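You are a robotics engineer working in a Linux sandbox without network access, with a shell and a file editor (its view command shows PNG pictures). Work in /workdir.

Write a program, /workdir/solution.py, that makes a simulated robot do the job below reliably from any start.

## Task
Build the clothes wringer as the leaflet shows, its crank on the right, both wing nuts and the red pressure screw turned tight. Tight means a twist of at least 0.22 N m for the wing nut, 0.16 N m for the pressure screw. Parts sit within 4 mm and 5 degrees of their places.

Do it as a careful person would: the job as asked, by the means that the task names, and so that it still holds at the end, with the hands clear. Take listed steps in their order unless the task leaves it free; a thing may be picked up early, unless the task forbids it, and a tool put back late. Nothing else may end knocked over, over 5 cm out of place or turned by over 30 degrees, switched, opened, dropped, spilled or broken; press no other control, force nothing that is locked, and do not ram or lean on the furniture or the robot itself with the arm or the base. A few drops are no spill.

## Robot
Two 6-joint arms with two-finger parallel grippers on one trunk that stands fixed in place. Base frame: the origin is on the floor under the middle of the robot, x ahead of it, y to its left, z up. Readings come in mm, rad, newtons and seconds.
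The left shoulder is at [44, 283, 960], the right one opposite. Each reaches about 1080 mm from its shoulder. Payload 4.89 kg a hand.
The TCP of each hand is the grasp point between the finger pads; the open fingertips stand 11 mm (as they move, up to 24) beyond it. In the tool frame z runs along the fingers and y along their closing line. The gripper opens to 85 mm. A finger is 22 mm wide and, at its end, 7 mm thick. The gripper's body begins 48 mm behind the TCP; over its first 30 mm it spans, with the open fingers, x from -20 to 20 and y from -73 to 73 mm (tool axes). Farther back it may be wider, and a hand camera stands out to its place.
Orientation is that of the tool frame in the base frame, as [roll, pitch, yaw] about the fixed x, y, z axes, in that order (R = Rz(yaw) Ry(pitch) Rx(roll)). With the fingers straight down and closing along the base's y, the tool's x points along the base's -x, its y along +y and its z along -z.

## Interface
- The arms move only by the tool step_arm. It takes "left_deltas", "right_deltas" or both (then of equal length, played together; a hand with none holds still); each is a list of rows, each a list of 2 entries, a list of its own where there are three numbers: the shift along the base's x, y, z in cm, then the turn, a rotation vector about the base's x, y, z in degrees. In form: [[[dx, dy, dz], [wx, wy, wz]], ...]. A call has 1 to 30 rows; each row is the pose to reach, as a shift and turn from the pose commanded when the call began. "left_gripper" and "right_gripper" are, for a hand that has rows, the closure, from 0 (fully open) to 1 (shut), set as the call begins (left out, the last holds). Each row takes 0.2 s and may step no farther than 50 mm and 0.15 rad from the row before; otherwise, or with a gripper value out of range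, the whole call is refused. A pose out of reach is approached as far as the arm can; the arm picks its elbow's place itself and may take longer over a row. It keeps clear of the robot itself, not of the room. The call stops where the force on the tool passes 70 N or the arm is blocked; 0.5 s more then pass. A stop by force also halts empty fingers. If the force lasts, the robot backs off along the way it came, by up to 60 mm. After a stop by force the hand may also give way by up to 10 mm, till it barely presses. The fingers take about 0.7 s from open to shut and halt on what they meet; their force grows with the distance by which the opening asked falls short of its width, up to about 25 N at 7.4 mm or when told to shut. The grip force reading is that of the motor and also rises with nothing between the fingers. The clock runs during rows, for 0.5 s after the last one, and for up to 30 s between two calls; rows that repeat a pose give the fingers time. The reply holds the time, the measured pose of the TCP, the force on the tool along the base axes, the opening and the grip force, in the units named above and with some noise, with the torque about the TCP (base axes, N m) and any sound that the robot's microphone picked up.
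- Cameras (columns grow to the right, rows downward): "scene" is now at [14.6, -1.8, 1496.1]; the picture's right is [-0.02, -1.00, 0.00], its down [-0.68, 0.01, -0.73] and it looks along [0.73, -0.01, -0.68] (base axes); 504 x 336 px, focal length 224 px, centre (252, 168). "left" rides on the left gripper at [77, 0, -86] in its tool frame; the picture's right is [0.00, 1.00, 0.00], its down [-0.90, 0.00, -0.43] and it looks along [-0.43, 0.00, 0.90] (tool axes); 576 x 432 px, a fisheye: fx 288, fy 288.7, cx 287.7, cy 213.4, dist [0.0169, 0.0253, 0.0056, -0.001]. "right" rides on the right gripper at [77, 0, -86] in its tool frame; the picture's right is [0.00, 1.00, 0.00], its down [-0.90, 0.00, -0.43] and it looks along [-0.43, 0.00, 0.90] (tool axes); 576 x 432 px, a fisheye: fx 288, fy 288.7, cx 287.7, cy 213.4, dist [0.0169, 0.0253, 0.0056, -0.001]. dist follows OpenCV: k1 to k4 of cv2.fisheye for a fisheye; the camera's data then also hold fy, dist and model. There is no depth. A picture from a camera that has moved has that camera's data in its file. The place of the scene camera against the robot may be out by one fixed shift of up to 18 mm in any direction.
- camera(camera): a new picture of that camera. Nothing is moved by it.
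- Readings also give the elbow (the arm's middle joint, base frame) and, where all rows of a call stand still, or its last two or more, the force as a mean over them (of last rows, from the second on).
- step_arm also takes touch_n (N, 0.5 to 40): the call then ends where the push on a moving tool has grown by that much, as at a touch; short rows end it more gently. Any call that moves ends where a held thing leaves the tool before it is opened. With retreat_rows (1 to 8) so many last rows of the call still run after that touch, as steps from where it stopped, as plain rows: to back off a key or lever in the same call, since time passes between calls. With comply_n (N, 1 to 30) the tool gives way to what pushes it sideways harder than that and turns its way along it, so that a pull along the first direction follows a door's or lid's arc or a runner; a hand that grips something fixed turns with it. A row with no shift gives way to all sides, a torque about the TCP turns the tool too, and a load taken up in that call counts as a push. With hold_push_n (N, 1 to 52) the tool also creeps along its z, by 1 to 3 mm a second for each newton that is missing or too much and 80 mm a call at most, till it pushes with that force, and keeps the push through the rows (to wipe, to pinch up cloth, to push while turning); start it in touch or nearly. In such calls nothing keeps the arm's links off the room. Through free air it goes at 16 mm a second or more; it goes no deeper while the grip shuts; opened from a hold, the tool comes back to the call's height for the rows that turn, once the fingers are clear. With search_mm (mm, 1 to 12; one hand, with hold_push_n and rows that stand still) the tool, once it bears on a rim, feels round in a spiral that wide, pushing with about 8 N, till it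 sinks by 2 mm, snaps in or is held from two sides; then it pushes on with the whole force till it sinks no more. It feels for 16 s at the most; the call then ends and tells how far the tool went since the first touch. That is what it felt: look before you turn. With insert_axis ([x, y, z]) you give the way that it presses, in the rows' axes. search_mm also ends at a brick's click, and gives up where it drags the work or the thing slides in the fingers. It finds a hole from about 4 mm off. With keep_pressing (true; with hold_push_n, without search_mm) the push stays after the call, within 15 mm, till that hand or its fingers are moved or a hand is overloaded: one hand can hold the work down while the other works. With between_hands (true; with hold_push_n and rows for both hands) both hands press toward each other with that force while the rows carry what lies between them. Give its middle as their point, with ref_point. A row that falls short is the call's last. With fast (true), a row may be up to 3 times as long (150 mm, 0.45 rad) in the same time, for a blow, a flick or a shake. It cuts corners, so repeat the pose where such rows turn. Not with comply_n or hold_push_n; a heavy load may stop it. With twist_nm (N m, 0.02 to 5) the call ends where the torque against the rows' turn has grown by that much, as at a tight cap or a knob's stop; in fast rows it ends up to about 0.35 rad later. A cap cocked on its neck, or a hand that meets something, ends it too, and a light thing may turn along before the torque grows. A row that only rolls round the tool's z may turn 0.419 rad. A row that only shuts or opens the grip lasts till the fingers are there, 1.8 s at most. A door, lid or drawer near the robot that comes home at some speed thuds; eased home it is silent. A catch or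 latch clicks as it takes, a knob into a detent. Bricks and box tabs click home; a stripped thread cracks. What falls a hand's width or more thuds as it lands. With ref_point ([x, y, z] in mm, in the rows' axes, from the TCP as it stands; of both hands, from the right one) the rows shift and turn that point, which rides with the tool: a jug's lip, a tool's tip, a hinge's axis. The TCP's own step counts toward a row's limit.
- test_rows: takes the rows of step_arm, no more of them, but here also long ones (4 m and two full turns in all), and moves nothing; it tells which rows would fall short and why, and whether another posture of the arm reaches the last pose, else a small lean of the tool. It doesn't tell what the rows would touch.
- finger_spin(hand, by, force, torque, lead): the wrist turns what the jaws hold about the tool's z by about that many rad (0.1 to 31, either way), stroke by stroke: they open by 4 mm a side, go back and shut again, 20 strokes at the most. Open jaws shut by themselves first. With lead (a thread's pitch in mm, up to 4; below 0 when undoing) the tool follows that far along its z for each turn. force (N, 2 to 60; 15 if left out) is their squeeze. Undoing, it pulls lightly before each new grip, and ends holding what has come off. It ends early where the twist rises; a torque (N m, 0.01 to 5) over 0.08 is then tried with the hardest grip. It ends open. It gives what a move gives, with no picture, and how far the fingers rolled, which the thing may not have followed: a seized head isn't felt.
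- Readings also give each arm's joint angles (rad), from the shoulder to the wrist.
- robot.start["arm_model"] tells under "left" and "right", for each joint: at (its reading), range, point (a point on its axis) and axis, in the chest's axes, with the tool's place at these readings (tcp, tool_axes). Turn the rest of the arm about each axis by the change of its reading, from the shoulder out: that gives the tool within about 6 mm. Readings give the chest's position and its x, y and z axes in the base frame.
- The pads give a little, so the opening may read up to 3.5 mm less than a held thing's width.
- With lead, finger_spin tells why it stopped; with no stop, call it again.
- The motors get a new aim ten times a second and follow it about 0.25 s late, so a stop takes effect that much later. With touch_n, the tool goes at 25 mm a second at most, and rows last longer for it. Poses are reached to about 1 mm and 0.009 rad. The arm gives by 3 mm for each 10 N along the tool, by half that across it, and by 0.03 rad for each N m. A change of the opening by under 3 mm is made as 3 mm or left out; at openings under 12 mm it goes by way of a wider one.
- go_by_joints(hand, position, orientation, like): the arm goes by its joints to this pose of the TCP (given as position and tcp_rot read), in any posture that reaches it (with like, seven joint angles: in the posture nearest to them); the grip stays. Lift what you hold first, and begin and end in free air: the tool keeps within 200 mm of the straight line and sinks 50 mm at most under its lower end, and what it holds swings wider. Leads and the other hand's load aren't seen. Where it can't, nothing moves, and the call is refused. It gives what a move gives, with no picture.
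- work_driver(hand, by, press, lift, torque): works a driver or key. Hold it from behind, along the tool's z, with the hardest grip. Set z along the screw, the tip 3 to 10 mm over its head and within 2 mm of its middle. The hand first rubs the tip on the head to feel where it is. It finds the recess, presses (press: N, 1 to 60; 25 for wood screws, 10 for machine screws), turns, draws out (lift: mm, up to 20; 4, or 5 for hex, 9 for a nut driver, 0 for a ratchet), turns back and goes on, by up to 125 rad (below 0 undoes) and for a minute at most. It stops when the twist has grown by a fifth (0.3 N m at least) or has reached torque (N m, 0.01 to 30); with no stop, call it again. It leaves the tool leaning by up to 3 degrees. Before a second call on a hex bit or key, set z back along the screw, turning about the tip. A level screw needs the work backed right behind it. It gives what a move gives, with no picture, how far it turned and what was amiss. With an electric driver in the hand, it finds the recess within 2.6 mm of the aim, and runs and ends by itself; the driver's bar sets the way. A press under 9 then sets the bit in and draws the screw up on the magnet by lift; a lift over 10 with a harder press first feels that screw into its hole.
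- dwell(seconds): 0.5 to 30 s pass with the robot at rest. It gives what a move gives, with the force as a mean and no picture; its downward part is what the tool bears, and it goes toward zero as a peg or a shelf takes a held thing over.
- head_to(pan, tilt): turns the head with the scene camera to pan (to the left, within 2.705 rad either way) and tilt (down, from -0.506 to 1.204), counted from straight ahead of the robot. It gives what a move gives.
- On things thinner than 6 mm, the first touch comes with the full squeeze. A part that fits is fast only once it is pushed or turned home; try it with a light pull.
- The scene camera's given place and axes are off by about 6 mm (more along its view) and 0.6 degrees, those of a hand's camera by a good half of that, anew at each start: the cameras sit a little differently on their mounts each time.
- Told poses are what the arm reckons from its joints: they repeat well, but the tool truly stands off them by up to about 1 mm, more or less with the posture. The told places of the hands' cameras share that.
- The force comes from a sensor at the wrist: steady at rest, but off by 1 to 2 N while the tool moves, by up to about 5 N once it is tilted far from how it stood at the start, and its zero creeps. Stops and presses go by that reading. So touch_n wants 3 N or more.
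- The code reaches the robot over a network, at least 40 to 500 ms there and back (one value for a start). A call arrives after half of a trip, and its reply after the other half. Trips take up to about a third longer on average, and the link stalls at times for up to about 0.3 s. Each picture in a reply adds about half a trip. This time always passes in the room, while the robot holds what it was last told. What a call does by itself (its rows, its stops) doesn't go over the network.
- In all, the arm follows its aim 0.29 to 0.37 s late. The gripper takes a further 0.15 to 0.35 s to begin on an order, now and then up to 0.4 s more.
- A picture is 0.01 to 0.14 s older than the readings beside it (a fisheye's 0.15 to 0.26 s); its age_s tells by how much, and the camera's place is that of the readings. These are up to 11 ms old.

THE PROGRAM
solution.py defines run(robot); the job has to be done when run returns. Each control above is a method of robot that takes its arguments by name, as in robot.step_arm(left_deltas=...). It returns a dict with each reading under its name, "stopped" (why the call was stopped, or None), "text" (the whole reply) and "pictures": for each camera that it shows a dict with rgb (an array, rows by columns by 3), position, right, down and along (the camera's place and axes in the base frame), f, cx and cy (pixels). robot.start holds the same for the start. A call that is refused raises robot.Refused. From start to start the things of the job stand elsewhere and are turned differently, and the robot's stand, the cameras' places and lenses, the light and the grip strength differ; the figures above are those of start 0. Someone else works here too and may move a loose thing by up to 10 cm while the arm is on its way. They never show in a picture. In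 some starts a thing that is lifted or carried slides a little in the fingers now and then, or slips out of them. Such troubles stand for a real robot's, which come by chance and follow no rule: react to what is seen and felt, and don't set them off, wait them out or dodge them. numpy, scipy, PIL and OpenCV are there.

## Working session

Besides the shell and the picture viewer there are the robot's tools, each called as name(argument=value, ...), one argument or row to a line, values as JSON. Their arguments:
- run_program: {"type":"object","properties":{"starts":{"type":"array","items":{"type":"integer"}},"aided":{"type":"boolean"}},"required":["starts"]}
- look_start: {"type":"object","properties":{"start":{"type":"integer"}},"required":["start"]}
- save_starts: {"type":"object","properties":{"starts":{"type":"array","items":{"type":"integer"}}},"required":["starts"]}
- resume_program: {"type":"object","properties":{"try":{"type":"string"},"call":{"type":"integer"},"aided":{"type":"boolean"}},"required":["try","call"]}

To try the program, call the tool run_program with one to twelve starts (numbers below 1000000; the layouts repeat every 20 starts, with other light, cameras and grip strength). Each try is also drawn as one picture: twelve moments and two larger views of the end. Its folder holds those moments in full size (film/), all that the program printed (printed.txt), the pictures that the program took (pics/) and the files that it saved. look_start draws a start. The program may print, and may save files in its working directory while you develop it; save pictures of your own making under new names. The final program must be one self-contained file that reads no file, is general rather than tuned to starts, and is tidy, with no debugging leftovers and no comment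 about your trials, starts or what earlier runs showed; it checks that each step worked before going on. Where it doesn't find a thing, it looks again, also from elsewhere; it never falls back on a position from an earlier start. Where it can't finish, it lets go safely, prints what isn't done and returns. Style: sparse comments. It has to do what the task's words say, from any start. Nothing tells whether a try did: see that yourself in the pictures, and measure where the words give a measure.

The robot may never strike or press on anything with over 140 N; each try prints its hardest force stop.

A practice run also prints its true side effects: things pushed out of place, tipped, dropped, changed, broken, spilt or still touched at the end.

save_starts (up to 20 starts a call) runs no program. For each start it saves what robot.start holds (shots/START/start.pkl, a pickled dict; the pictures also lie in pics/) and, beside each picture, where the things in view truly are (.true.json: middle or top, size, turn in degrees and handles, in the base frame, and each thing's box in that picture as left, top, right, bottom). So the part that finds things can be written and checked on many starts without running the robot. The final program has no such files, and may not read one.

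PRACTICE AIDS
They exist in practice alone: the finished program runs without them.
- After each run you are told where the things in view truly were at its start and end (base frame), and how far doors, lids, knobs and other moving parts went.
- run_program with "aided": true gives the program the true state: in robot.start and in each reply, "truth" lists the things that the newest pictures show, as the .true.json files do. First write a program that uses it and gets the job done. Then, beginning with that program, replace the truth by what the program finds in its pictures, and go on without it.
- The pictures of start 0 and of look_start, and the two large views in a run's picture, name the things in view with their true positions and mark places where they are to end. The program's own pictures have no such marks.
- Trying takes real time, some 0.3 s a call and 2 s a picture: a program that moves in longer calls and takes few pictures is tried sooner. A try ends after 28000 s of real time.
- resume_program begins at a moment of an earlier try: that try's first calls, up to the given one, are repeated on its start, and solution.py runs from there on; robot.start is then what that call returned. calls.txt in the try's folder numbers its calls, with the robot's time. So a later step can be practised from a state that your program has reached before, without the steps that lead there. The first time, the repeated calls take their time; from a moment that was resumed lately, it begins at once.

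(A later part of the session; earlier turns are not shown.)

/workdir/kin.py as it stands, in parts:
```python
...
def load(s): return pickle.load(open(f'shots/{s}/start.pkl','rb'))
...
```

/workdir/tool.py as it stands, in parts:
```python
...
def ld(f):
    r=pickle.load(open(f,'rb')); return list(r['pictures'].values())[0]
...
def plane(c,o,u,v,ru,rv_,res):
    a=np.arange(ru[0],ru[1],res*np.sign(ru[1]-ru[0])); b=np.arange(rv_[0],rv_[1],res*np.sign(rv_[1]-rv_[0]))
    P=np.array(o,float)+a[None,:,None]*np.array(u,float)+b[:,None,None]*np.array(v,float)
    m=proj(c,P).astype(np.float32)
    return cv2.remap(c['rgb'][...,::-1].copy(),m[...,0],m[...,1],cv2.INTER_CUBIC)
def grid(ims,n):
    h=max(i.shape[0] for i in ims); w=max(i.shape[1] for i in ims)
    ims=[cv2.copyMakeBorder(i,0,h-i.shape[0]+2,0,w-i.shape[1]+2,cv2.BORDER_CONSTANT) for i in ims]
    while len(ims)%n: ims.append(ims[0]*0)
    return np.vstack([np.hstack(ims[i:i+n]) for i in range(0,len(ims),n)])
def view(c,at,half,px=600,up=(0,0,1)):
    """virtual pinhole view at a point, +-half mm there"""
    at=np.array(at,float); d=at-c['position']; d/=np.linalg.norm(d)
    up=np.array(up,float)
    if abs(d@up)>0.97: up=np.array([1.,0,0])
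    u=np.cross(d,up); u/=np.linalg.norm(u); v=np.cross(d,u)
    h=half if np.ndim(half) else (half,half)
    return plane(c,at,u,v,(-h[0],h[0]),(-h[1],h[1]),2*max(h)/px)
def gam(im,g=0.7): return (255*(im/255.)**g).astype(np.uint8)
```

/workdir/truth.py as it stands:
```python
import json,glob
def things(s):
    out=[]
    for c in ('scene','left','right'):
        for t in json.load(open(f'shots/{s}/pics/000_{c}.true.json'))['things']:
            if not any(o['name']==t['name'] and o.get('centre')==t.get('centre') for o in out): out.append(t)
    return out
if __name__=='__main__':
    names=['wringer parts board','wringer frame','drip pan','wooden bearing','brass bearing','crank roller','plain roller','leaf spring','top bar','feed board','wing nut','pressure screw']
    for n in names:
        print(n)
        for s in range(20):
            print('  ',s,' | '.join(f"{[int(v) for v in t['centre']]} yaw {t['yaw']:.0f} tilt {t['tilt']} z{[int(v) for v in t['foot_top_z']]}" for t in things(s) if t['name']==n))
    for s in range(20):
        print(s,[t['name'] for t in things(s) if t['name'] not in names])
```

View /workdir/tmp/a.png

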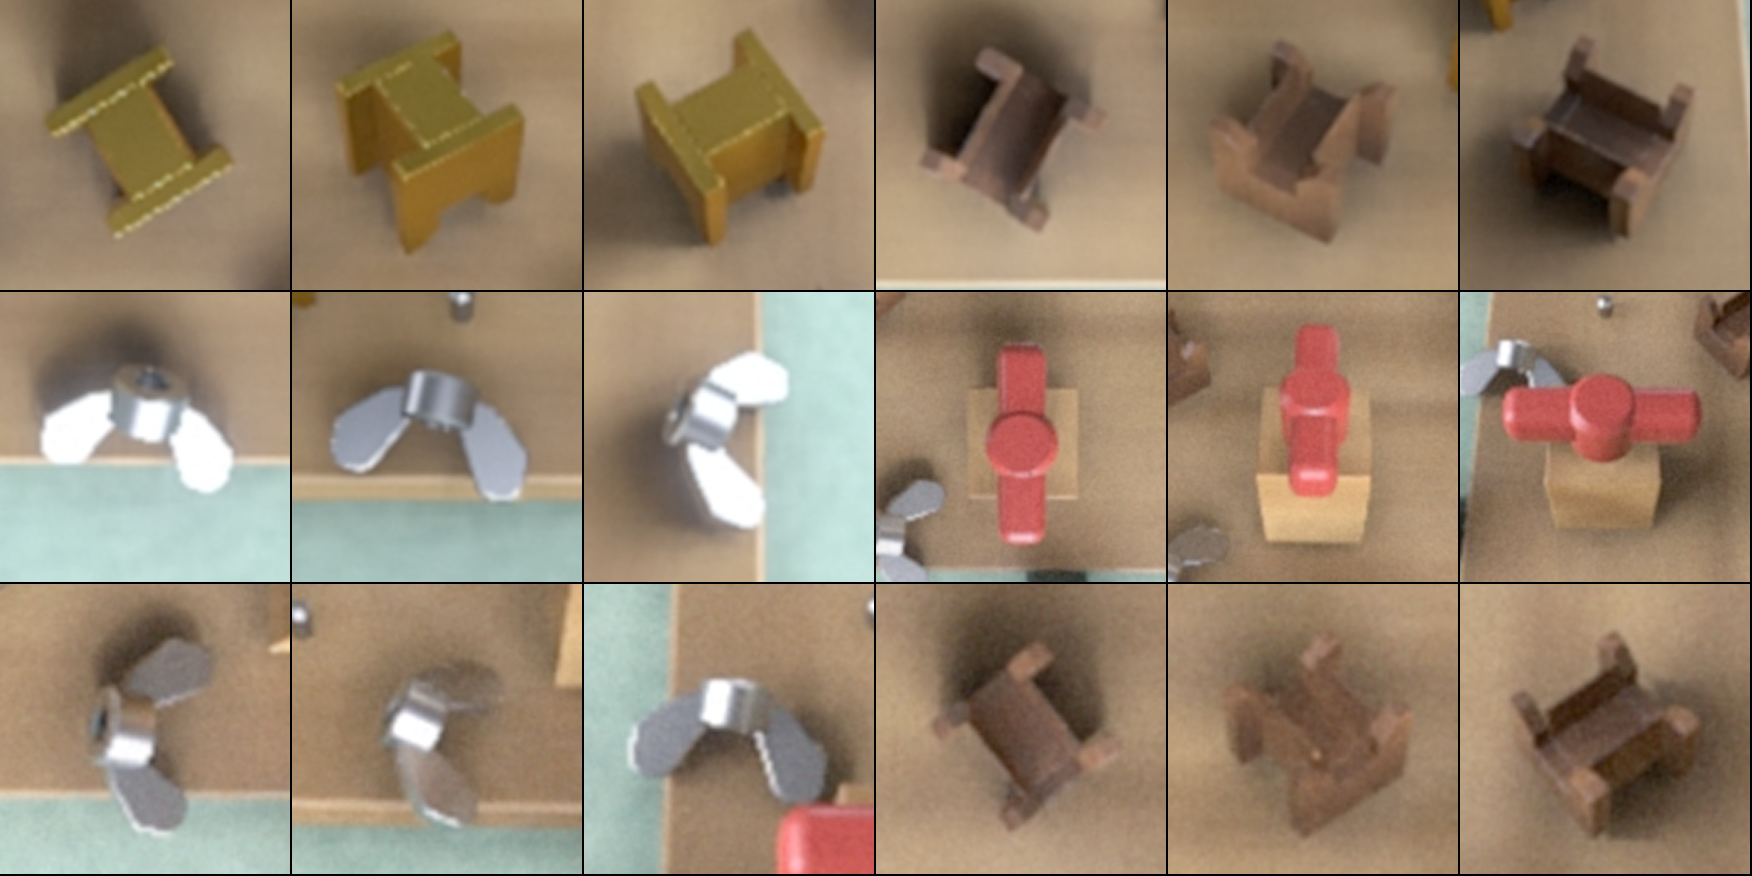

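View /workdir/tmp/b.png

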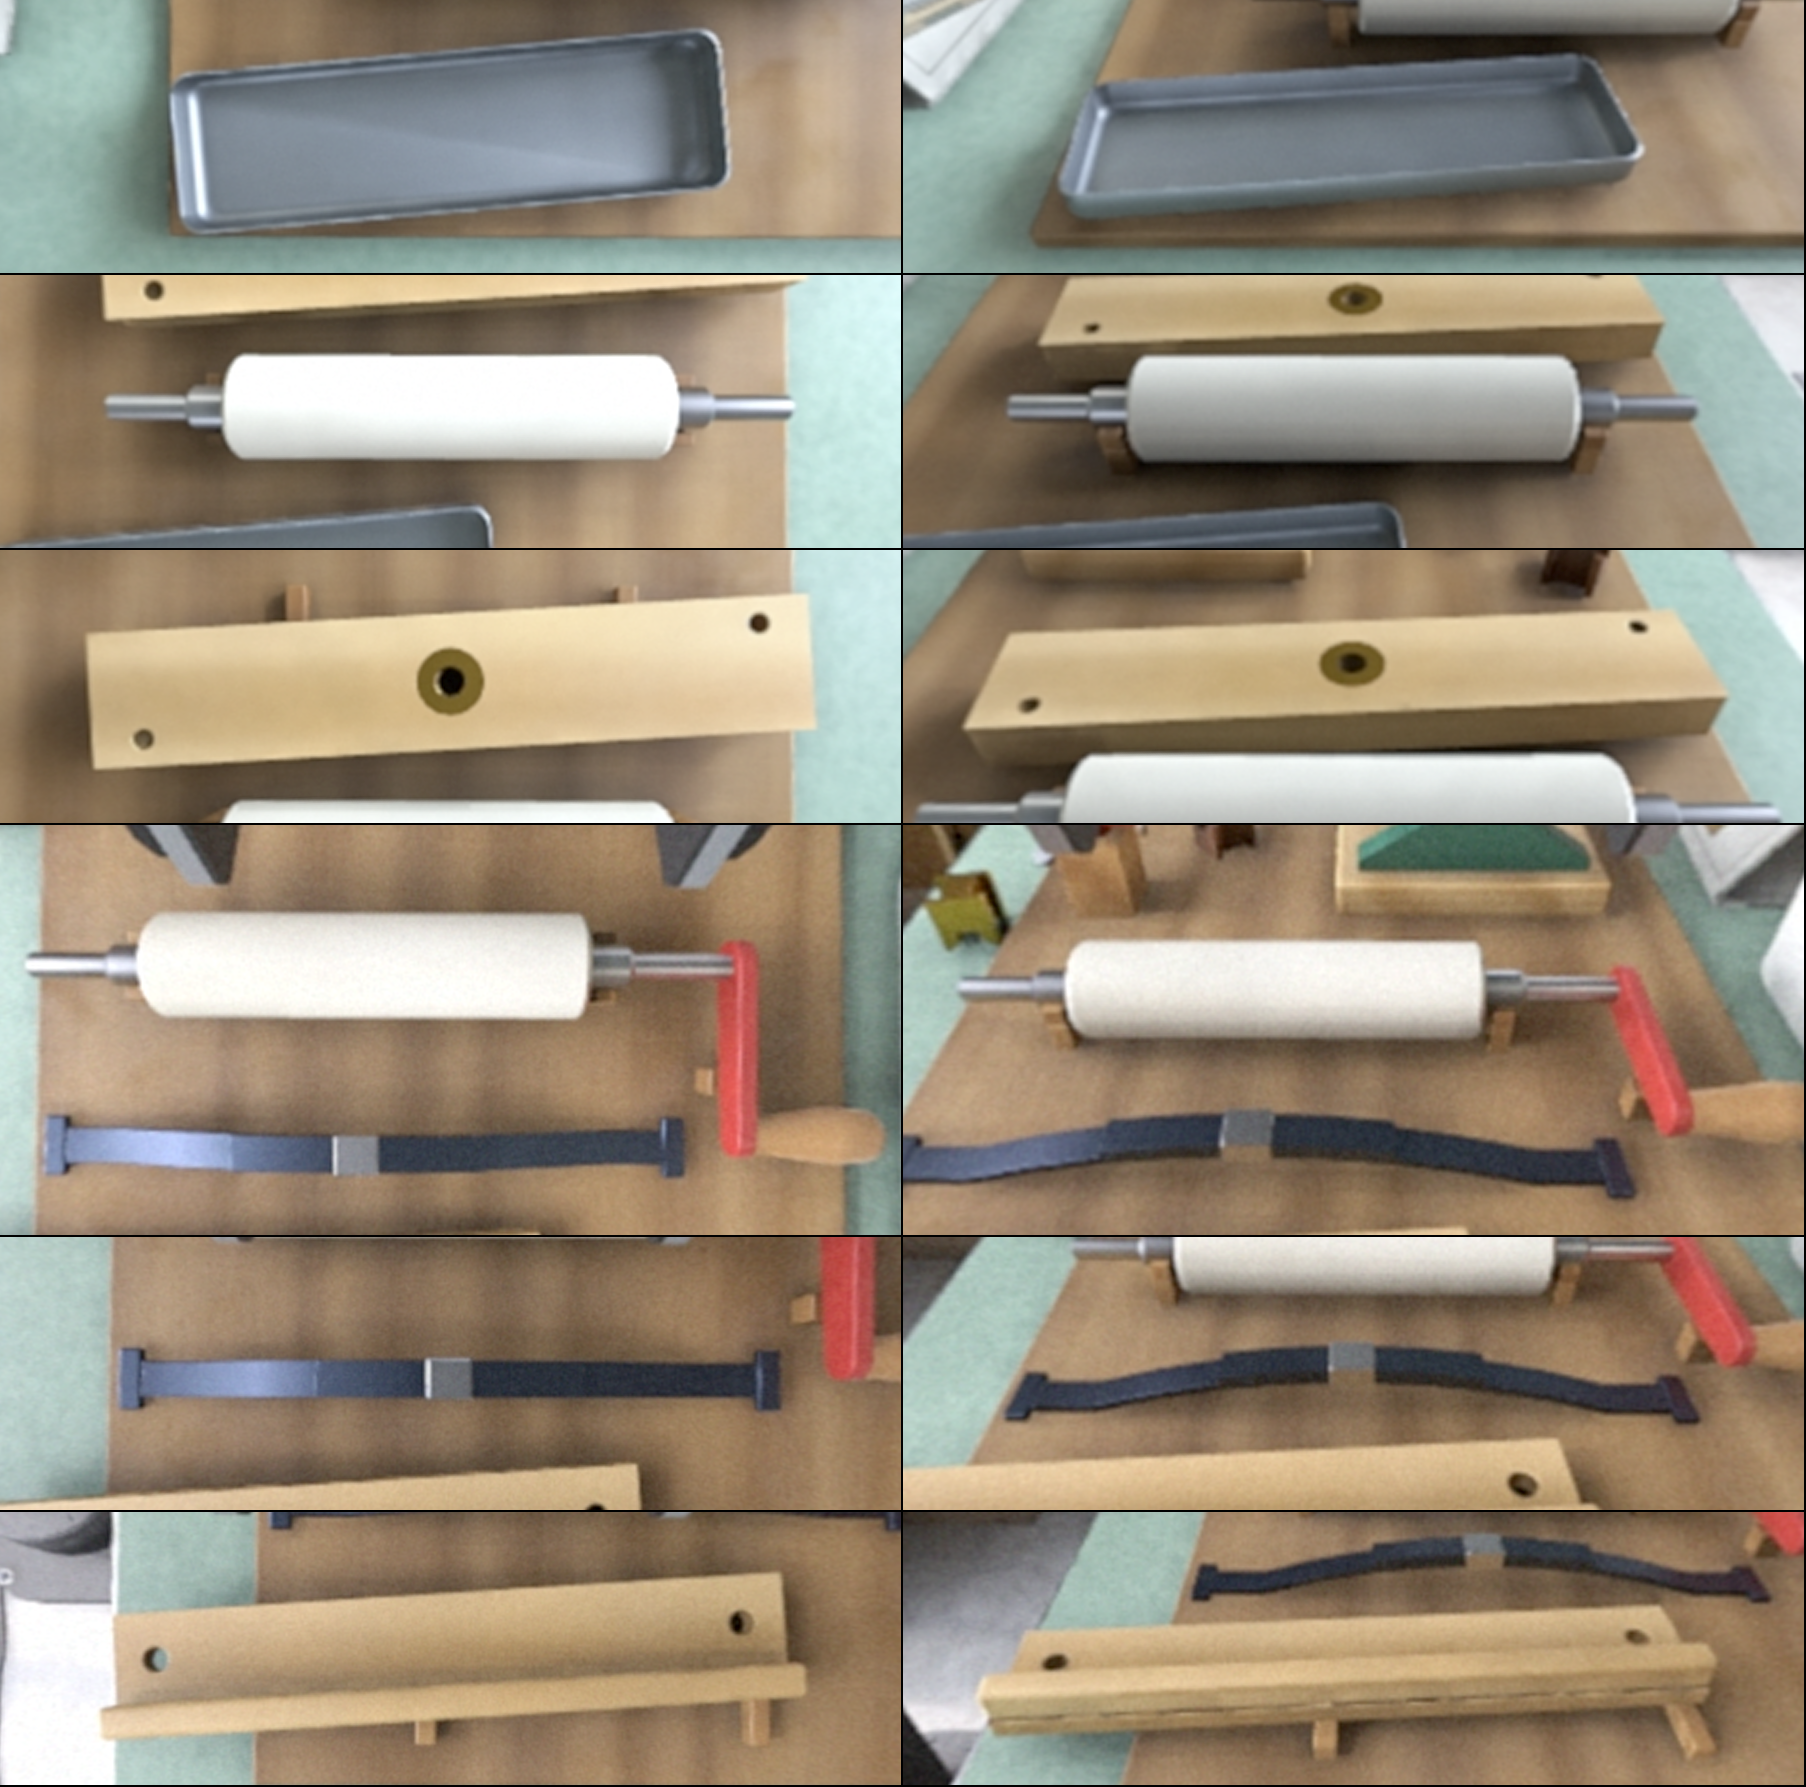

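```bash
cd /workdir
cat >> tool.py <<'E'
def gridded(c,o,u,v,ru,rv_,res,step=10,g=0.7):
    im=gam(plane(c,o,u,v,ru,rv_,res),g); ov=im.copy()
    for a in np.arange(np.ceil(min(ru)/step)*step,max(ru),step):
        x=int(round(abs(a-ru[0])/res)); cv2.line(ov,(x,0),(x,im.shape[0]),(0,0,255) if a==0 else (255,255,255),1); cv2.putText(im,'%g'%a,(x+1,11),0,0.35,(0,255,255),1); cv2.putText(ov,'%g'%a,(x+1,11),0,0.35,(0,255,255),1)
    for a in np.arange(np.ceil(min(rv_)/step)*step,max(rv_),step):
        y=int(round(abs(a-rv_[0])/res)); cv2.line(ov,(0,y),(im.shape[1],y),(0,0,255) if a==0 else (255,255,255),1); cv2.putText(im,'%g'%a,(1,y-1),0,0.35,(0,255,255),1); cv2.putText(ov,'%g'%a,(1,y-1),0,0.35,(0,255,255),1)
    return cv2.addWeighted(im,0.7,ov,0.3,0)
E
python3 -c "
from tool import *
D='runs/005_start9/'
F=np.array([789,12,749.])
ims=[gridded(ld(D+n+'.pkl'),F+[0,y,0],[1,0,0],[0,0,1],(-80,80),(220,-5),0.28) for n,y in (('f6',118),('f7',118),('g2',-118))]
cv2.imwrite('tmp/a.png',grid(ims,3))
"
```

```text
(no output)
```

View /workdir/tmp/a.png

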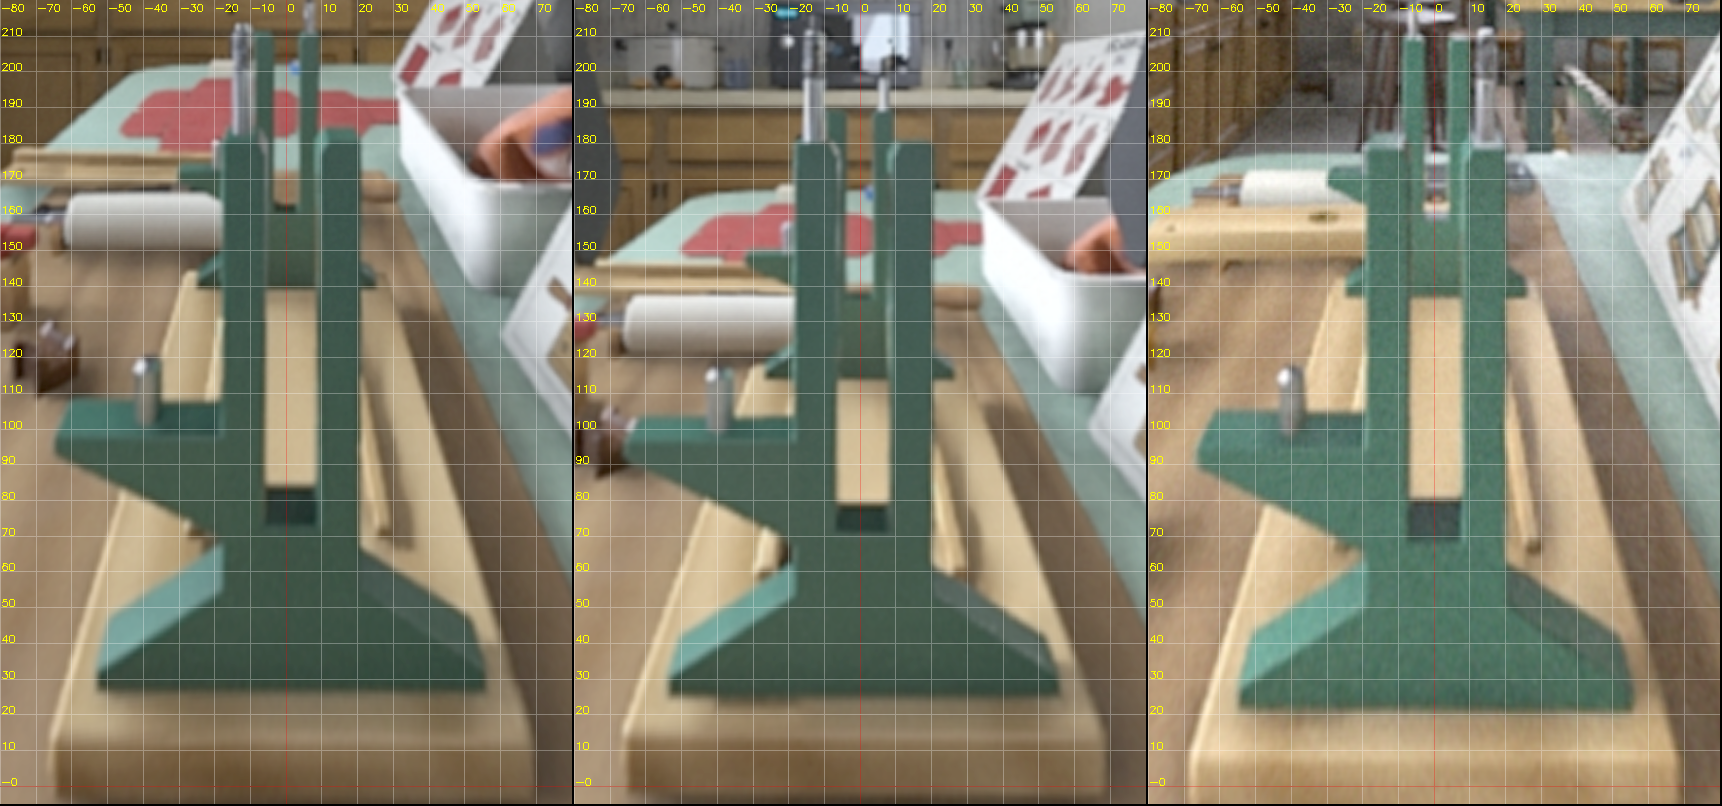

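```bash
cd /workdir; mkdir -p src; cat > src/a_geom.py <<'E'
import cv2
import numpy as np
from scipy.spatial import ConvexHull
from scipy.spatial.transform import Rotation

# ---------------------------------------------------------------- geometry (mm, 4x4 poses)

EX, EY, EZ = np.eye(3)


def unit(v):
    v = np.asarray(v, float)
    return v / np.linalg.norm(v, axis=-1, keepdims=True)


def pose(p=(0, 0, 0), R=np.eye(3)):
    T = np.eye(4)
    T[:3, :3], T[:3, 3] = R, p
    return T


def shift(x=0, y=0, z=0):
    return pose((x, y, z))


def rotation(vector):
    return Rotation.from_rotvec(vector).as_matrix()


def rotvec(R):
    return Rotation.from_matrix(R[..., :3, :3]).as_rotvec()


def turn(axis, degrees):
    return pose(R=rotation(unit(axis) * np.radians(degrees)))


def inv(T):
    return pose(-T[:3, :3].T @ T[:3, 3], T[:3, :3].T)


def place(T, points):
    return np.asarray(points, float) @ T[:3, :3].T + T[:3, 3]


def nudged(T, d):
    """T shifted by d[:3] and turned about its own origin by d[3:], in the outer axes."""
    return pose(T[:3, 3] + d[:3], rotation(d[3:]) @ T[:3, :3])


def difference(A, B):
    return np.r_[A[:3, 3] - B[:3, 3], rotvec(A[:3, :3] @ B[:3, :3].T)]


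def apart(A, B):
    d = difference(A, B)
    return np.linalg.norm(d[:3]), np.degrees(np.linalg.norm(d[3:]))


def blend(A, B, share):
    return nudged(A, share * difference(B, A))


def heading(T):
    return np.degrees(np.arctan2(T[1, 0], T[0, 0]))


def slope(a, b=EZ):
    return np.degrees(np.arccos(np.clip(unit(a) @ unit(b), -1, 1)))


def box(x, y, z):
    return np.array([(a, b, c) for a in x for b in y for c in z], float)


def prism(outline, axis, ends):
    return np.array([np.insert(np.array(p, float), axis, e) for p in outline for e in ends])


def rod(axis, profile, at=(0, 0), sides=20):
    """A convex turned body; profile holds (place along the axis, radius)."""
    a = np.arange(sides) * 2 * np.pi / sides
    ring = np.c_[np.cos(a), np.sin(a)]
    return np.vstack([np.insert(at + r * ring, axis, s, axis=1) for s, r in profile])


def mirrored(axis, *solids):
    sign = np.where(np.arange(3) == axis, -1, 1)
    return [s * k for s in solids for k in (1, sign)]


class Shape:
    """A union of convex solids, with points along its edges; rims are circles drawn on its faces."""

    def __init__(self, solids, step, rims=()):
        self.solids = solids
        self.corners = np.vstack(solids)
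        planes, edges = [], []
        for solid in solids:
            hull = ConvexHull(solid)
            planes.append(np.unique(hull.equations.round(5), axis=0))
            for i, (corners, neighbours) in enumerate(zip(hull.simplices, hull.neighbors)):
                for k, j in enumerate(neighbours):
                    n, m = hull.equations[[i, j], :3]
                    if i < j and n @ m < 0.9995:
                        a, b = solid[np.delete(corners, k)]
                        count = max(1, round(np.linalg.norm(b - a) / step))
                        share = np.linalg.norm(b - a) / step / count
                        edges += [np.r_[a + (b - a) * (s + 0.5) / count, unit(b - a), n, m, share]
                                  for s in range(count)]
        self.planes = np.vstack(planes)
        self.first = np.cumsum([0] + [len(p) for p in planes[:-1]])
        edges = np.array(edges)
        p, n, m = edges[:, :3], edges[:, 6:9], edges[:, 9:12]
        square = lambda a, b: unit(a - b * (a * b).sum(1, keepdims=True))
        seam = ((self.distance(p + 0.3 * square(m, n) - 0.05 * n) < 0)
                & (self.distance(p + 0.3 * square(m, n) + 0.05 * n) > 0))
        seam |= ((self.distance(p + 0.3 * square(n, m) - 0.05 * m) < 0)
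                 & (self.distance(p + 0.3 * square(n, m) + 0.05 * m) > 0))
        edges = [edges[~seam & (self.distance(p) > -0.02)]]
        for x, y, z, radius, up in rims:
            count = max(10, round(2 * np.pi * radius / min(step, 2)))
            for a in np.arange(count) * 2 * np.pi / count:
                out = np.array([np.cos(a), np.sin(a), 0])
                edges.append(np.r_[(x, y, z) + radius * out, np.cross(EZ, out), up * EZ, up * EZ, 1][None])
        edges = np.vstack(edges)
        self.points, self.tangents, self.left, self.right = (edges[:, k:k + 3] for k in (0, 3, 6, 9))
        self.shares = edges[:, 12]
        bend = (self.left * self.right).sum(1)
        self.sharp = (bend < 0.8) | (bend > 0.9999)

    def distance(self, points):
        """A lower bound of the distance to the shape, below zero inside it."""
        d = points @ self.planes[:, :3].T + self.planes[:, 3]
        return np.maximum.reduceat(d, self.first, axis=1).min(1)

    def blocks(self, eye, points, through=False):
        """Whether the shape lies on the line from the eye to each point (or on its extension)."""
        start = self.planes[:, :3] @ eye + self.planes[:, 3] + 0.05
        rate = (points - eye) @ self.planes[:, :3].T
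        rate[np.abs(rate) < 1e-9] = 1e-9
        t = -start / rate
        enter = np.maximum.reduceat(np.where(rate < 0, t, 0), self.first, axis=1)
        leave = np.minimum.reduceat(np.where(rate > 0, t, 1e3 if through else 1), self.first, axis=1)
        return (enter < leave).any(1)

    def seen_edges(self, eye):
        sight = eye - self.points
        a, b = (sight * self.left).sum(1) > 0, (sight * self.right).sum(1) > 0
        index = np.flatnonzero((a != b) | (a & self.sharp))
        return index[~self.blocks(eye, self.points[index])]
E
python3 -c "
from tool import *
D='runs/005_start9/'
ims=[]
def V(n,at,yaw,z,h=18,res=0.09,w=None):
    a=np.radians(yaw); u=np.array([np.cos(a),np.sin(a),0]); v=np.array([np.sin(a),-np.cos(a),0])
    return gridded(ld(D+n+'.pkl'),[at[0],at[1],z],u,v,(-(w or h),w or h),(-h,h),res,5)
def S(n,at,yaw,off,z=(32,-3),h=18,res=0.09):
    a=np.radians(yaw); u=np.array([np.cos(a),np.sin(a),0]); v=np.array([np.sin(a),-np.cos(a),0])
    return gridded(ld(D+n+'.pkl'),np.array([at[0],at[1],749])+u*off,v,[0,0,1],(-h,h),z,res,5)
ims=[V('l6',(616,83),32,777),S('l7',(616,83),32,-12.5),V('l9',(596,132),-30,771),S('l10',(596,132),-30+90,-12.5),
 V('r12',(659,-41),-142,771),S('r13',(659,-41),-142,12.5),V('l12',(571,39),-101,753,18,0.09,22),V('r9',(577,-59),-11,753,18,0.09,22)]
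cv2.imwrite('tmp/a.png',grid(ims,4))
"
```

```text
(no output)
```

View /workdir/tmp/a.png

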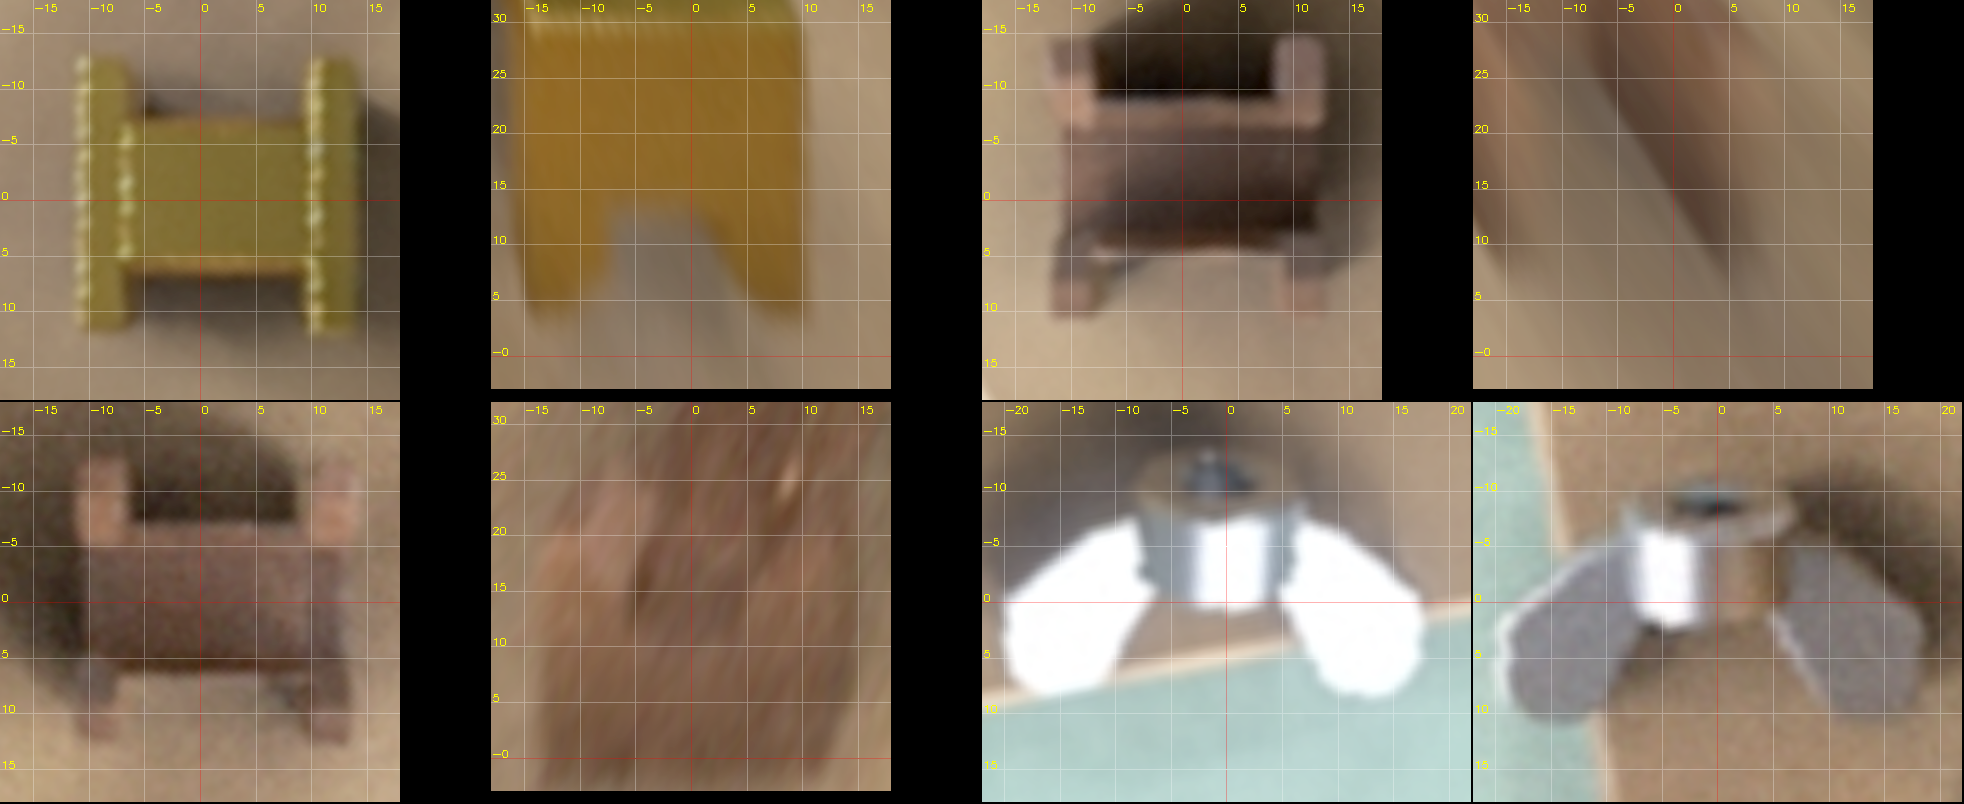

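```bash
cd /workdir; cat > src/d_kin.py <<'E'
# ---------------------------------------------------------------- kinematics

UPPER_ARM, FOREARM, WRIST_SIDE, WRIST_LINK, HAND = 425.0, 392.0, 134.0, 100.0, 242.0
JOINT_LOW = np.array([-2.9, -1.55, 0.22, -1.05, 0.25, -2.98])
JOINT_HIGH = np.array([2.9, 1.85, 2.75, 4.65, 2.89, 2.98])
DOWN = np.diag([-1.0, 1, -1, 1])
LENS = np.array([77.0, 0, -86])
SIGHT = unit([-0.4311, 0, 0.9023])


def cross(a, b):
    return np.array([a[1] * b[2] - a[2] * b[1], a[2] * b[0] - a[0] * b[2], a[0] * b[1] - a[1] * b[0]])


class Linkage:
    """One arm in its elbow-up posture; side is 1 on the left and -1 on the right."""

    def __init__(self, side, root):
        self.side, self.root = side, root

    def chain(self, q):
        s = self.side
        out, across = np.array([np.cos(q[0]), -s * np.sin(q[0]), 0]), np.array([s * np.sin(q[0]), np.cos(q[0]), 0])
        way = lambda angle: np.sin(angle) * out + np.cos(angle) * EZ
        elbow = self.root + UPPER_ARM * way(q[1])
        wrist = elbow + FOREARM * way(q[1] + q[2])
        link = way(q[1] + q[2] - q[3] + np.pi / 2)
        z = np.sin(q[4]) * cross(across, link) - s * np.cos(q[4]) * across
        x = -np.cos(q[5]) * link + s * np.sin(q[5]) * cross(z, link)
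        bend = wrist - s * WRIST_SIDE * across
        head = bend + WRIST_LINK * link
        return pose(head + HAND * z, np.c_[x, cross(z, x), z]), (elbow, wrist, bend, head, link, s * across)

    def tool(self, q):
        return self.chain(q)[0]

    def joints(self, T, slack=0.0):
        """The joint angles for a tool pose, or None where it is out of reach."""
        s, x, z = self.side, T[:3, 0], T[:3, 2]
        head = T[:3, 3] - HAND * z - self.root
        radius2 = head[0] ** 2 + head[1] ** 2 - WRIST_SIDE ** 2
        if radius2 < 1e4:
            return None
        azimuth = np.arctan2(head[1], head[0]) + s * np.arctan2(WRIST_SIDE, np.sqrt(radius2))
        out, across = np.array([np.cos(azimuth), np.sin(azimuth), 0]), np.array([-np.sin(azimuth), np.cos(azimuth), 0])
        link = unit(cross(z, across) + 1e-9)
        r, h = (head - WRIST_LINK * link) @ out, head[2] - WRIST_LINK * link[2]
        cosine = (r * r + h * h - UPPER_ARM ** 2 - FOREARM ** 2) / (2 * UPPER_ARM * FOREARM)
        if abs(cosine) > 1:
            return None
        elbow = np.arccos(cosine)
        shoulder = np.arctan2(r, h) - np.arctan2(FOREARM * np.sin(elbow), UPPER_ARM + FOREARM * cosine)
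        pitch = shoulder + elbow + np.pi / 2 - np.arctan2(link @ out, link[2])
        q = np.array([-s * azimuth, shoulder, elbow, (pitch + 1.3) % (2 * np.pi) - 1.3,
                      np.arccos(np.clip(-s * (z @ across), -1, 1)),
                      np.arctan2(s * (x @ cross(z, link)), -(x @ link))])
        return q if np.all((q > JOINT_LOW - slack) & (q < JOINT_HIGH + slack)) else None
E
cat src/a_geom.py src/d_kin.py > tmp/k.py; cd tmp; python3 -c "
from k import *
import pickle,glob
np.set_printoptions(precision=3,suppress=True)
for f in sorted(glob.glob('../runs/005_start9/[fg]*.pkl')):
    r=pickle.load(open(f,'rb')); h=list(r['pictures'])[0]; r=r['reading']; s=1 if h=='left' else -1
    K=Linkage(s,np.array([60,420*s,960.])); q=np.delete(r[h+'_joint angles'],2)
    T=pose(r[h+'_position'],Rotation.from_euler('xyz',r[h+'_tcp_rot']).as_matrix())
    print(f[-6:],difference(K.tool(q),T),K.joints(T,0.3)-q)
"
```

```text
f0.pkl [ 0.107  0.131  0.761  0.001 -0.002  0.002] [-0.     0.001 -0.001 -0.001 -0.001 -0.002]
f1.pkl [ 0.12   0.206  0.204  0.001 -0.002 -0.   ] [-0.     0.001 -0.002 -0.003 -0.001  0.   ]
f2.pkl [ 0.034  0.471 -0.088 -0.001  0.001  0.001] [ 0.001 -0.     0.     0.001  0.001 -0.   ]
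f3.pkl [ 0.017 -0.045 -0.668 -0.001 -0.    -0.001] [ 0.    -0.001 -0.001 -0.003  0.001  0.   ]
f4.pkl [ 0.537 -0.008  0.611 -0.    -0.001 -0.   ] [0.    0.    0.001 0.    0.    0.001]
f5.pkl [-0.054 -0.021 -0.288  0.001  0.    -0.001] [-0.    -0.    -0.    -0.     0.     0.001]
f6.pkl [-0.036  0.341  0.322  0.     0.001 -0.   ] [ 0.     0.     0.001  0.003 -0.001  0.   ]
f7.pkl [ 0.099  0.362  0.286  0.    -0.001  0.001] [ 0.     0.001 -0.001 -0.001 -0.    -0.001]Traceback (most recent call last):
  File "<string>", line 9, in <module>
    print(f[-6:],difference(K.tool(q),T),K.joints(T,0.3)-q)
                                         ~~~~~~~~~~~~~~~^~
TypeError: unsupported operand type(s) for -: 'NoneType' and 'float'
```

```bash
cd /workdir/tmp; python3 -c "
from k import *
import pickle,glob
np.set_printoptions(precision=3,suppress=True)
for f in sorted(glob.glob('../runs/005_start9/g*.pkl')):
    r=pickle.load(open(f,'rb')); h=list(r['pictures'])[0]; r=r['reading']; s=1 if h=='left' else -1
    K=Linkage(s,np.array([60,420*s,960.])); q=np.delete(r[h+'_joint angles'],2)
    T=pose(r[h+'_position'],Rotation.from_euler('xyz',r[h+'_tcp_rot']).as_matrix())
    print(f[-6:],difference(K.tool(q),T),K.joints(T,0.3),q)
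"
cd ..; cat > dev/x1.py <<'E'
import pickle,time
class Arm:
    def __init__(s,robot,side):
        s.robot,s.side=robot,side; k=1 if side=='left' else -1
        s.K=Linkage(k,np.array([60,420*k,960.])); s.take(robot.start)
    def take(s,r):
        s.r=r; s.T=pose(r[s.side+'_position'],Rotation.from_euler('xyz',r[s.side+'_tcp_rot']).as_matrix())
        s.f=np.array(r[s.side+'_contact_force']); s.m=np.array(r[s.side+'_wrist_torque']); s.w=r[s.side+'_gripper_width']; s.q=np.delete(r[s.side+'_joint angles'],2)
        return r
    def play(s,poses,grip=None,**kw):
        base=s.T
        while poses:
            part,poses=poses[:30],poses[30:]
            rows=[[list(d[:3]/10),list(np.degrees(d[3:]))] for d in (difference(P,base) for P in part)]
            args={s.side+'_deltas':rows}
            if grip is not None: args[s.side+'_gripper']=grip
            r=s.take(s.robot.step_arm(**args,**kw)); base=part[-1]
            extra=[l for l in r['text'].split('\n') if not l.startswith(('left_','right_','chest','head','time','left joints','right joints'))]
            if extra or r['stopped']: print('  >>',r['stopped'],extra)
            if r['stopped'] or 'out of reach' in r['text']: break
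        return r
    def line(s,G,mm=35,rad=0.12,hold=1,**kw):
        a,b=apart(G,s.T); n=max(1,int(np.ceil(max(a/mm,np.radians(b)/rad))))
        return s.play([blend(s.T,G,k/n) for k in range(1,n+1)]+[G]*hold,**kw)
    def by(s,x=0,y=0,z=0,**kw): return s.line(shift(x,y,z)@s.T,**kw)
    def joint(s,G,**kw):
        q=s.K.joints(G,0.1); assert q is not None,G
        q0=s.K.joints(s.T,0.3); Ts=[s.K.tool(q0+(q-q0)*u) for u in np.linspace(0,1,21)]
        m=max(max(a/40,np.radians(b)/0.125) for a,b in (apart(A,B) for A,B in zip(Ts,Ts[1:])))
        n=max(1,int(np.ceil(m*20)))
        return s.play([s.K.tool(q0+(q-q0)*k/n) for k in range(1,n+1)]+[G],**kw)
    def grip(s,g): return s.play([s.T],grip=g)
    def pic(s,name=None):
        r=s.robot.camera(camera=s.side)
        if name:
            r=dict(r); r['reading']={k:v for k,v in s.r.items() if k not in('pictures','truth')}
            pickle.dump(r,open(name+'.pkl','wb'))
        return r
def find(r,name): return [t for t in r['truth'] if t['name']==name]
def Z(d): return turn(EZ,d)
def Y(d): return turn(EY,d)
def X(d): return turn(EX,d)
E
cat > dev/e1.py <<'E'
def run(robot):
    L=Arm(robot,'left'); Q=Arm(robot,'right')
    def show(A,B,name,at,yaw,z,w):
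        s=A.K.side
        B.joint(shift(560,-s*330,1020)@DOWN)
        G=shift(at[0],at[1],z)@Z(yaw)@DOWN
        A.joint(shift(0,0,120)@G,grip=w); A.pic(name+'_pre'); A.line(shift(0,0,20)@G); A.line(G,mm=5); print(name,A.f)
        A.grip(1); print(A.w,A.r[A.side+'_grip_force'],A.f); A.by(z=120); A.pic(name+'_hand')
        P=np.array([600,0,1020.])
        A.joint(shift(*P)@Z(-s*60)@DOWN)
        V=Z(s*50)@Y(-90)@Z(s*90)@DOWN
        d=V[:3,:3]@unit([-0.05,0,1])
        G2=pose(P+[0,0,-22]-75*d-V[:3,:3]@LENS,V[:3,:3])
        B.joint(G2@shift(0,0,-150),grip=1); B.line(G2)
        for k in range(5):
            A.joint(shift(*P)@Z(s*(-130+45*k))@DOWN); B.take(A.r); B.pic(f'{name}{k}')
        B.line(G2@shift(0,0,-150))
        A.joint(shift(0,0,120)@G); A.line(shift(0,0,20)@G); A.line(shift(0,0,0.5)@G,mm=5); A.grip(w); A.by(z=150)
    show(L,Q,'wood',(570,159),-81+90,771+15,0.4)
    show(L,Q,'nut',(605,0),0,770+13,0.5)
    show(Q,L,'brass',(622,-107),1+90,777+15,0.4)
    show(Q,L,'spring',(678,-271),3,773+15,0.6)
E
cat src/a_geom.py src/d_kin.py dev/x1.py dev/e1.py > solution.py
```

```text
g0.pkl [-0.15   0.308 -0.452  0.     0.001 -0.001] None [0.159 1.114 0.019 0.836 1.522 0.152]
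g1.pkl [ 0.296 -0.246  0.342 -0.001  0.001 -0.   ] [0.358 0.533 1.858 3.317 1.861 0.212] [0.358 0.532 1.857 3.314 1.861 0.211]
g2.pkl [-0.016  0.179 -0.109 -0.001  0.     0.001] [-0.105  0.642  1.303  1.82   0.704 -1.735] [-0.105  0.642  1.302  1.819  0.705 -1.735]
g3.pkl [ 0.075 -0.2    0.508 -0.001 -0.001 -0.002] [-0.094  0.676  1.336  1.93   0.875 -1.699] [-0.094  0.675  1.337  1.932  0.876 -1.696]
```

run_program(
  starts=[15],
)

```text
start 15: the program ran to its end; ended at 213 s after 108 calls; force stops 0; side effects: none; picture: runs/006_start15/film.png
truly, at the start (base frame, mm): wringer frame middle [785.0, 40.0, 855.0], turned -90.0 degrees; drip pan middle [728.0, 393.0, 756.0], turned 179.0 degrees; wooden bearing middle [570.0, 159.0, 760.0], turned -81.0 degrees; brass bearing middle [622.0, -107.0, 763.0], turned 1.0 degrees; wooden bearing middle [543.0, 34.0, 751.0], turned 64.0 degrees; brass bearing middle [537.0, -115.0, 754.0], turned 92.0 degrees; crank roller middle [729.0, -192.0, 771.0], turned 0.0 degrees; plain roller middle [700.0, 314.0, 771.0], turned 0.0 degrees; leaf spring middle [678.0, -271.0, 761.0], turned -177.0 degrees; top bar middle [695.0, 235.0, 766.0], turned 0.0 degrees; feed board middle [687.0, -377.0, 750.0], turned 180.0 degrees; wing nut middle [631.0, 60.0, 755.0], turned -30.0 degrees; wing nut middle [605.0, 0.0, 759.0], turned 0.0 degrees; pressure screw middle [569.0, -57.0, 758.0], turned 169.0 degrees; red mailer left inner wall middle [690.0, -458.0, 741.0], turned to 0.0 degrees (shut 90.0, open 0.0); wringer parts board middle [725.0, 40.0, 764.0], turned -90.0 degrees
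truly, at the end (base frame, mm): wringer frame middle [785.0, 40.0, 855.0], turned -90.0 degrees; drip pan middle [728.0, 393.0, 756.0], turned 179.0 degrees; wooden bearing middle [569.0, 159.0, 760.0], turned -81.0 degrees; brass bearing middle [622.0, -107.0, 763.0], turned 2.0 degrees; wooden bearing middle [543.0, 34.0, 751.0], turned 64.0 degrees; brass bearing middle [537.0, -115.0, 754.0], turned 92.0 degrees; crank roller middle [730.0, -192.0, 771.0], turned 0.0 degrees; plain roller middle [700.0, 314.0, 771.0], turned 0.0 degrees; leaf spring middle [620.0, -119.0, 775.0], turned -132.0 degrees; top bar middle [695.0, 235.0, 766.0], turned 0.0 degrees; feed board middle [687.0, -377.0, 750.0], turned 180.0 degrees; wing nut middle [631.0, 60.0, 755.0], turned -30.0 degrees; wing nut middle [605.0, 0.0, 759.0], turned 0.0 degrees; pressure screw middle [571.0, -57.0, 758.0], turned 169.0 degrees; red mailer left inner wall middle [690.0, -458.0, 741.0], turned to 0.0 degrees (shut 90.0, open 0.0); red mailer left wall top middle [690.0, -493.0, 741.0], turned to 0.0 degrees (shut 90.0, open 0.0)
truly, parts that move: red mailer left inner wall turns from 90 (shut) to 0 (open) degrees: 0 at the start, 0 to 0 on the way, 0 at the end; red mailer left wall top turns from 90 (shut) to 0 (open) degrees: 0 at the start, 0 to 0 on the way, 0 at the end; red mailer left outer wall turns from 90 (shut) to 0 (open) degrees: -0 at the start, -0 to -0 on the way, -0 at the end
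wood [ 0.1 -0.1 -0.4]
25.1 32.9 [-0.6 -0.1 -0.2]
nut [0.  0.2 0.1]
4.0 29.0 [0.  0.3 0. ]
brass [ 1.5 -1.2  0.5]
25.1 32.8 [ 1.7 -1.3  0.5]
spring [ 1.3 -0.8  0.8]
14.9 32.5 [ 1.3 -0.9  0.8]
  >> stopped in row 8 (right hand): the held thing left the tool; the commanded pose is now the measured one ['heard: thud', 'stopped in row 8 (right hand): the held thing left the tool; the commanded pose is now the measured one']
```

```bash
cd /workdir; tail -22 runs/006_start15/calls.txt | tr '\n' ';'; python3 -c "
from tool import *
D='runs/006_start15/'
ims=[]
for n,z in (('wood',994),('brass',991),('nut',997)):
    ims+=[view(ld(D+n+str(k)+'.pkl'),[600,0,z],24,350) for k in range(5)]
ims+=[view(ld(D+'spring'+str(k)+'.pkl'),[600,0,1000],70,350) for k in range(5)]
cv2.imwrite('tmp/a.png',gam(grid(ims,5),0.6))
"
```

```text
87 173.7 s step_arm;88 175.6 s step_arm;89 175.8 s camera;90 178.1 s step_arm;91 184.0 s step_arm;92 186.0 s step_arm;93 189.3 s step_arm;94 189.5 s camera;95 192.1 s step_arm;96 192.3 s camera;97 194.9 s step_arm;98 195.2 s camera;99 197.8 s step_arm;100 198.0 s camera;101 200.6 s step_arm;102 200.8 s camera;103 203.0 s step_arm;104 205.7 s step_arm;105 207.3 s step_arm;106 209.2 s step_arm;107 210.9 s step_arm;108 212.9 s step_arm;
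```

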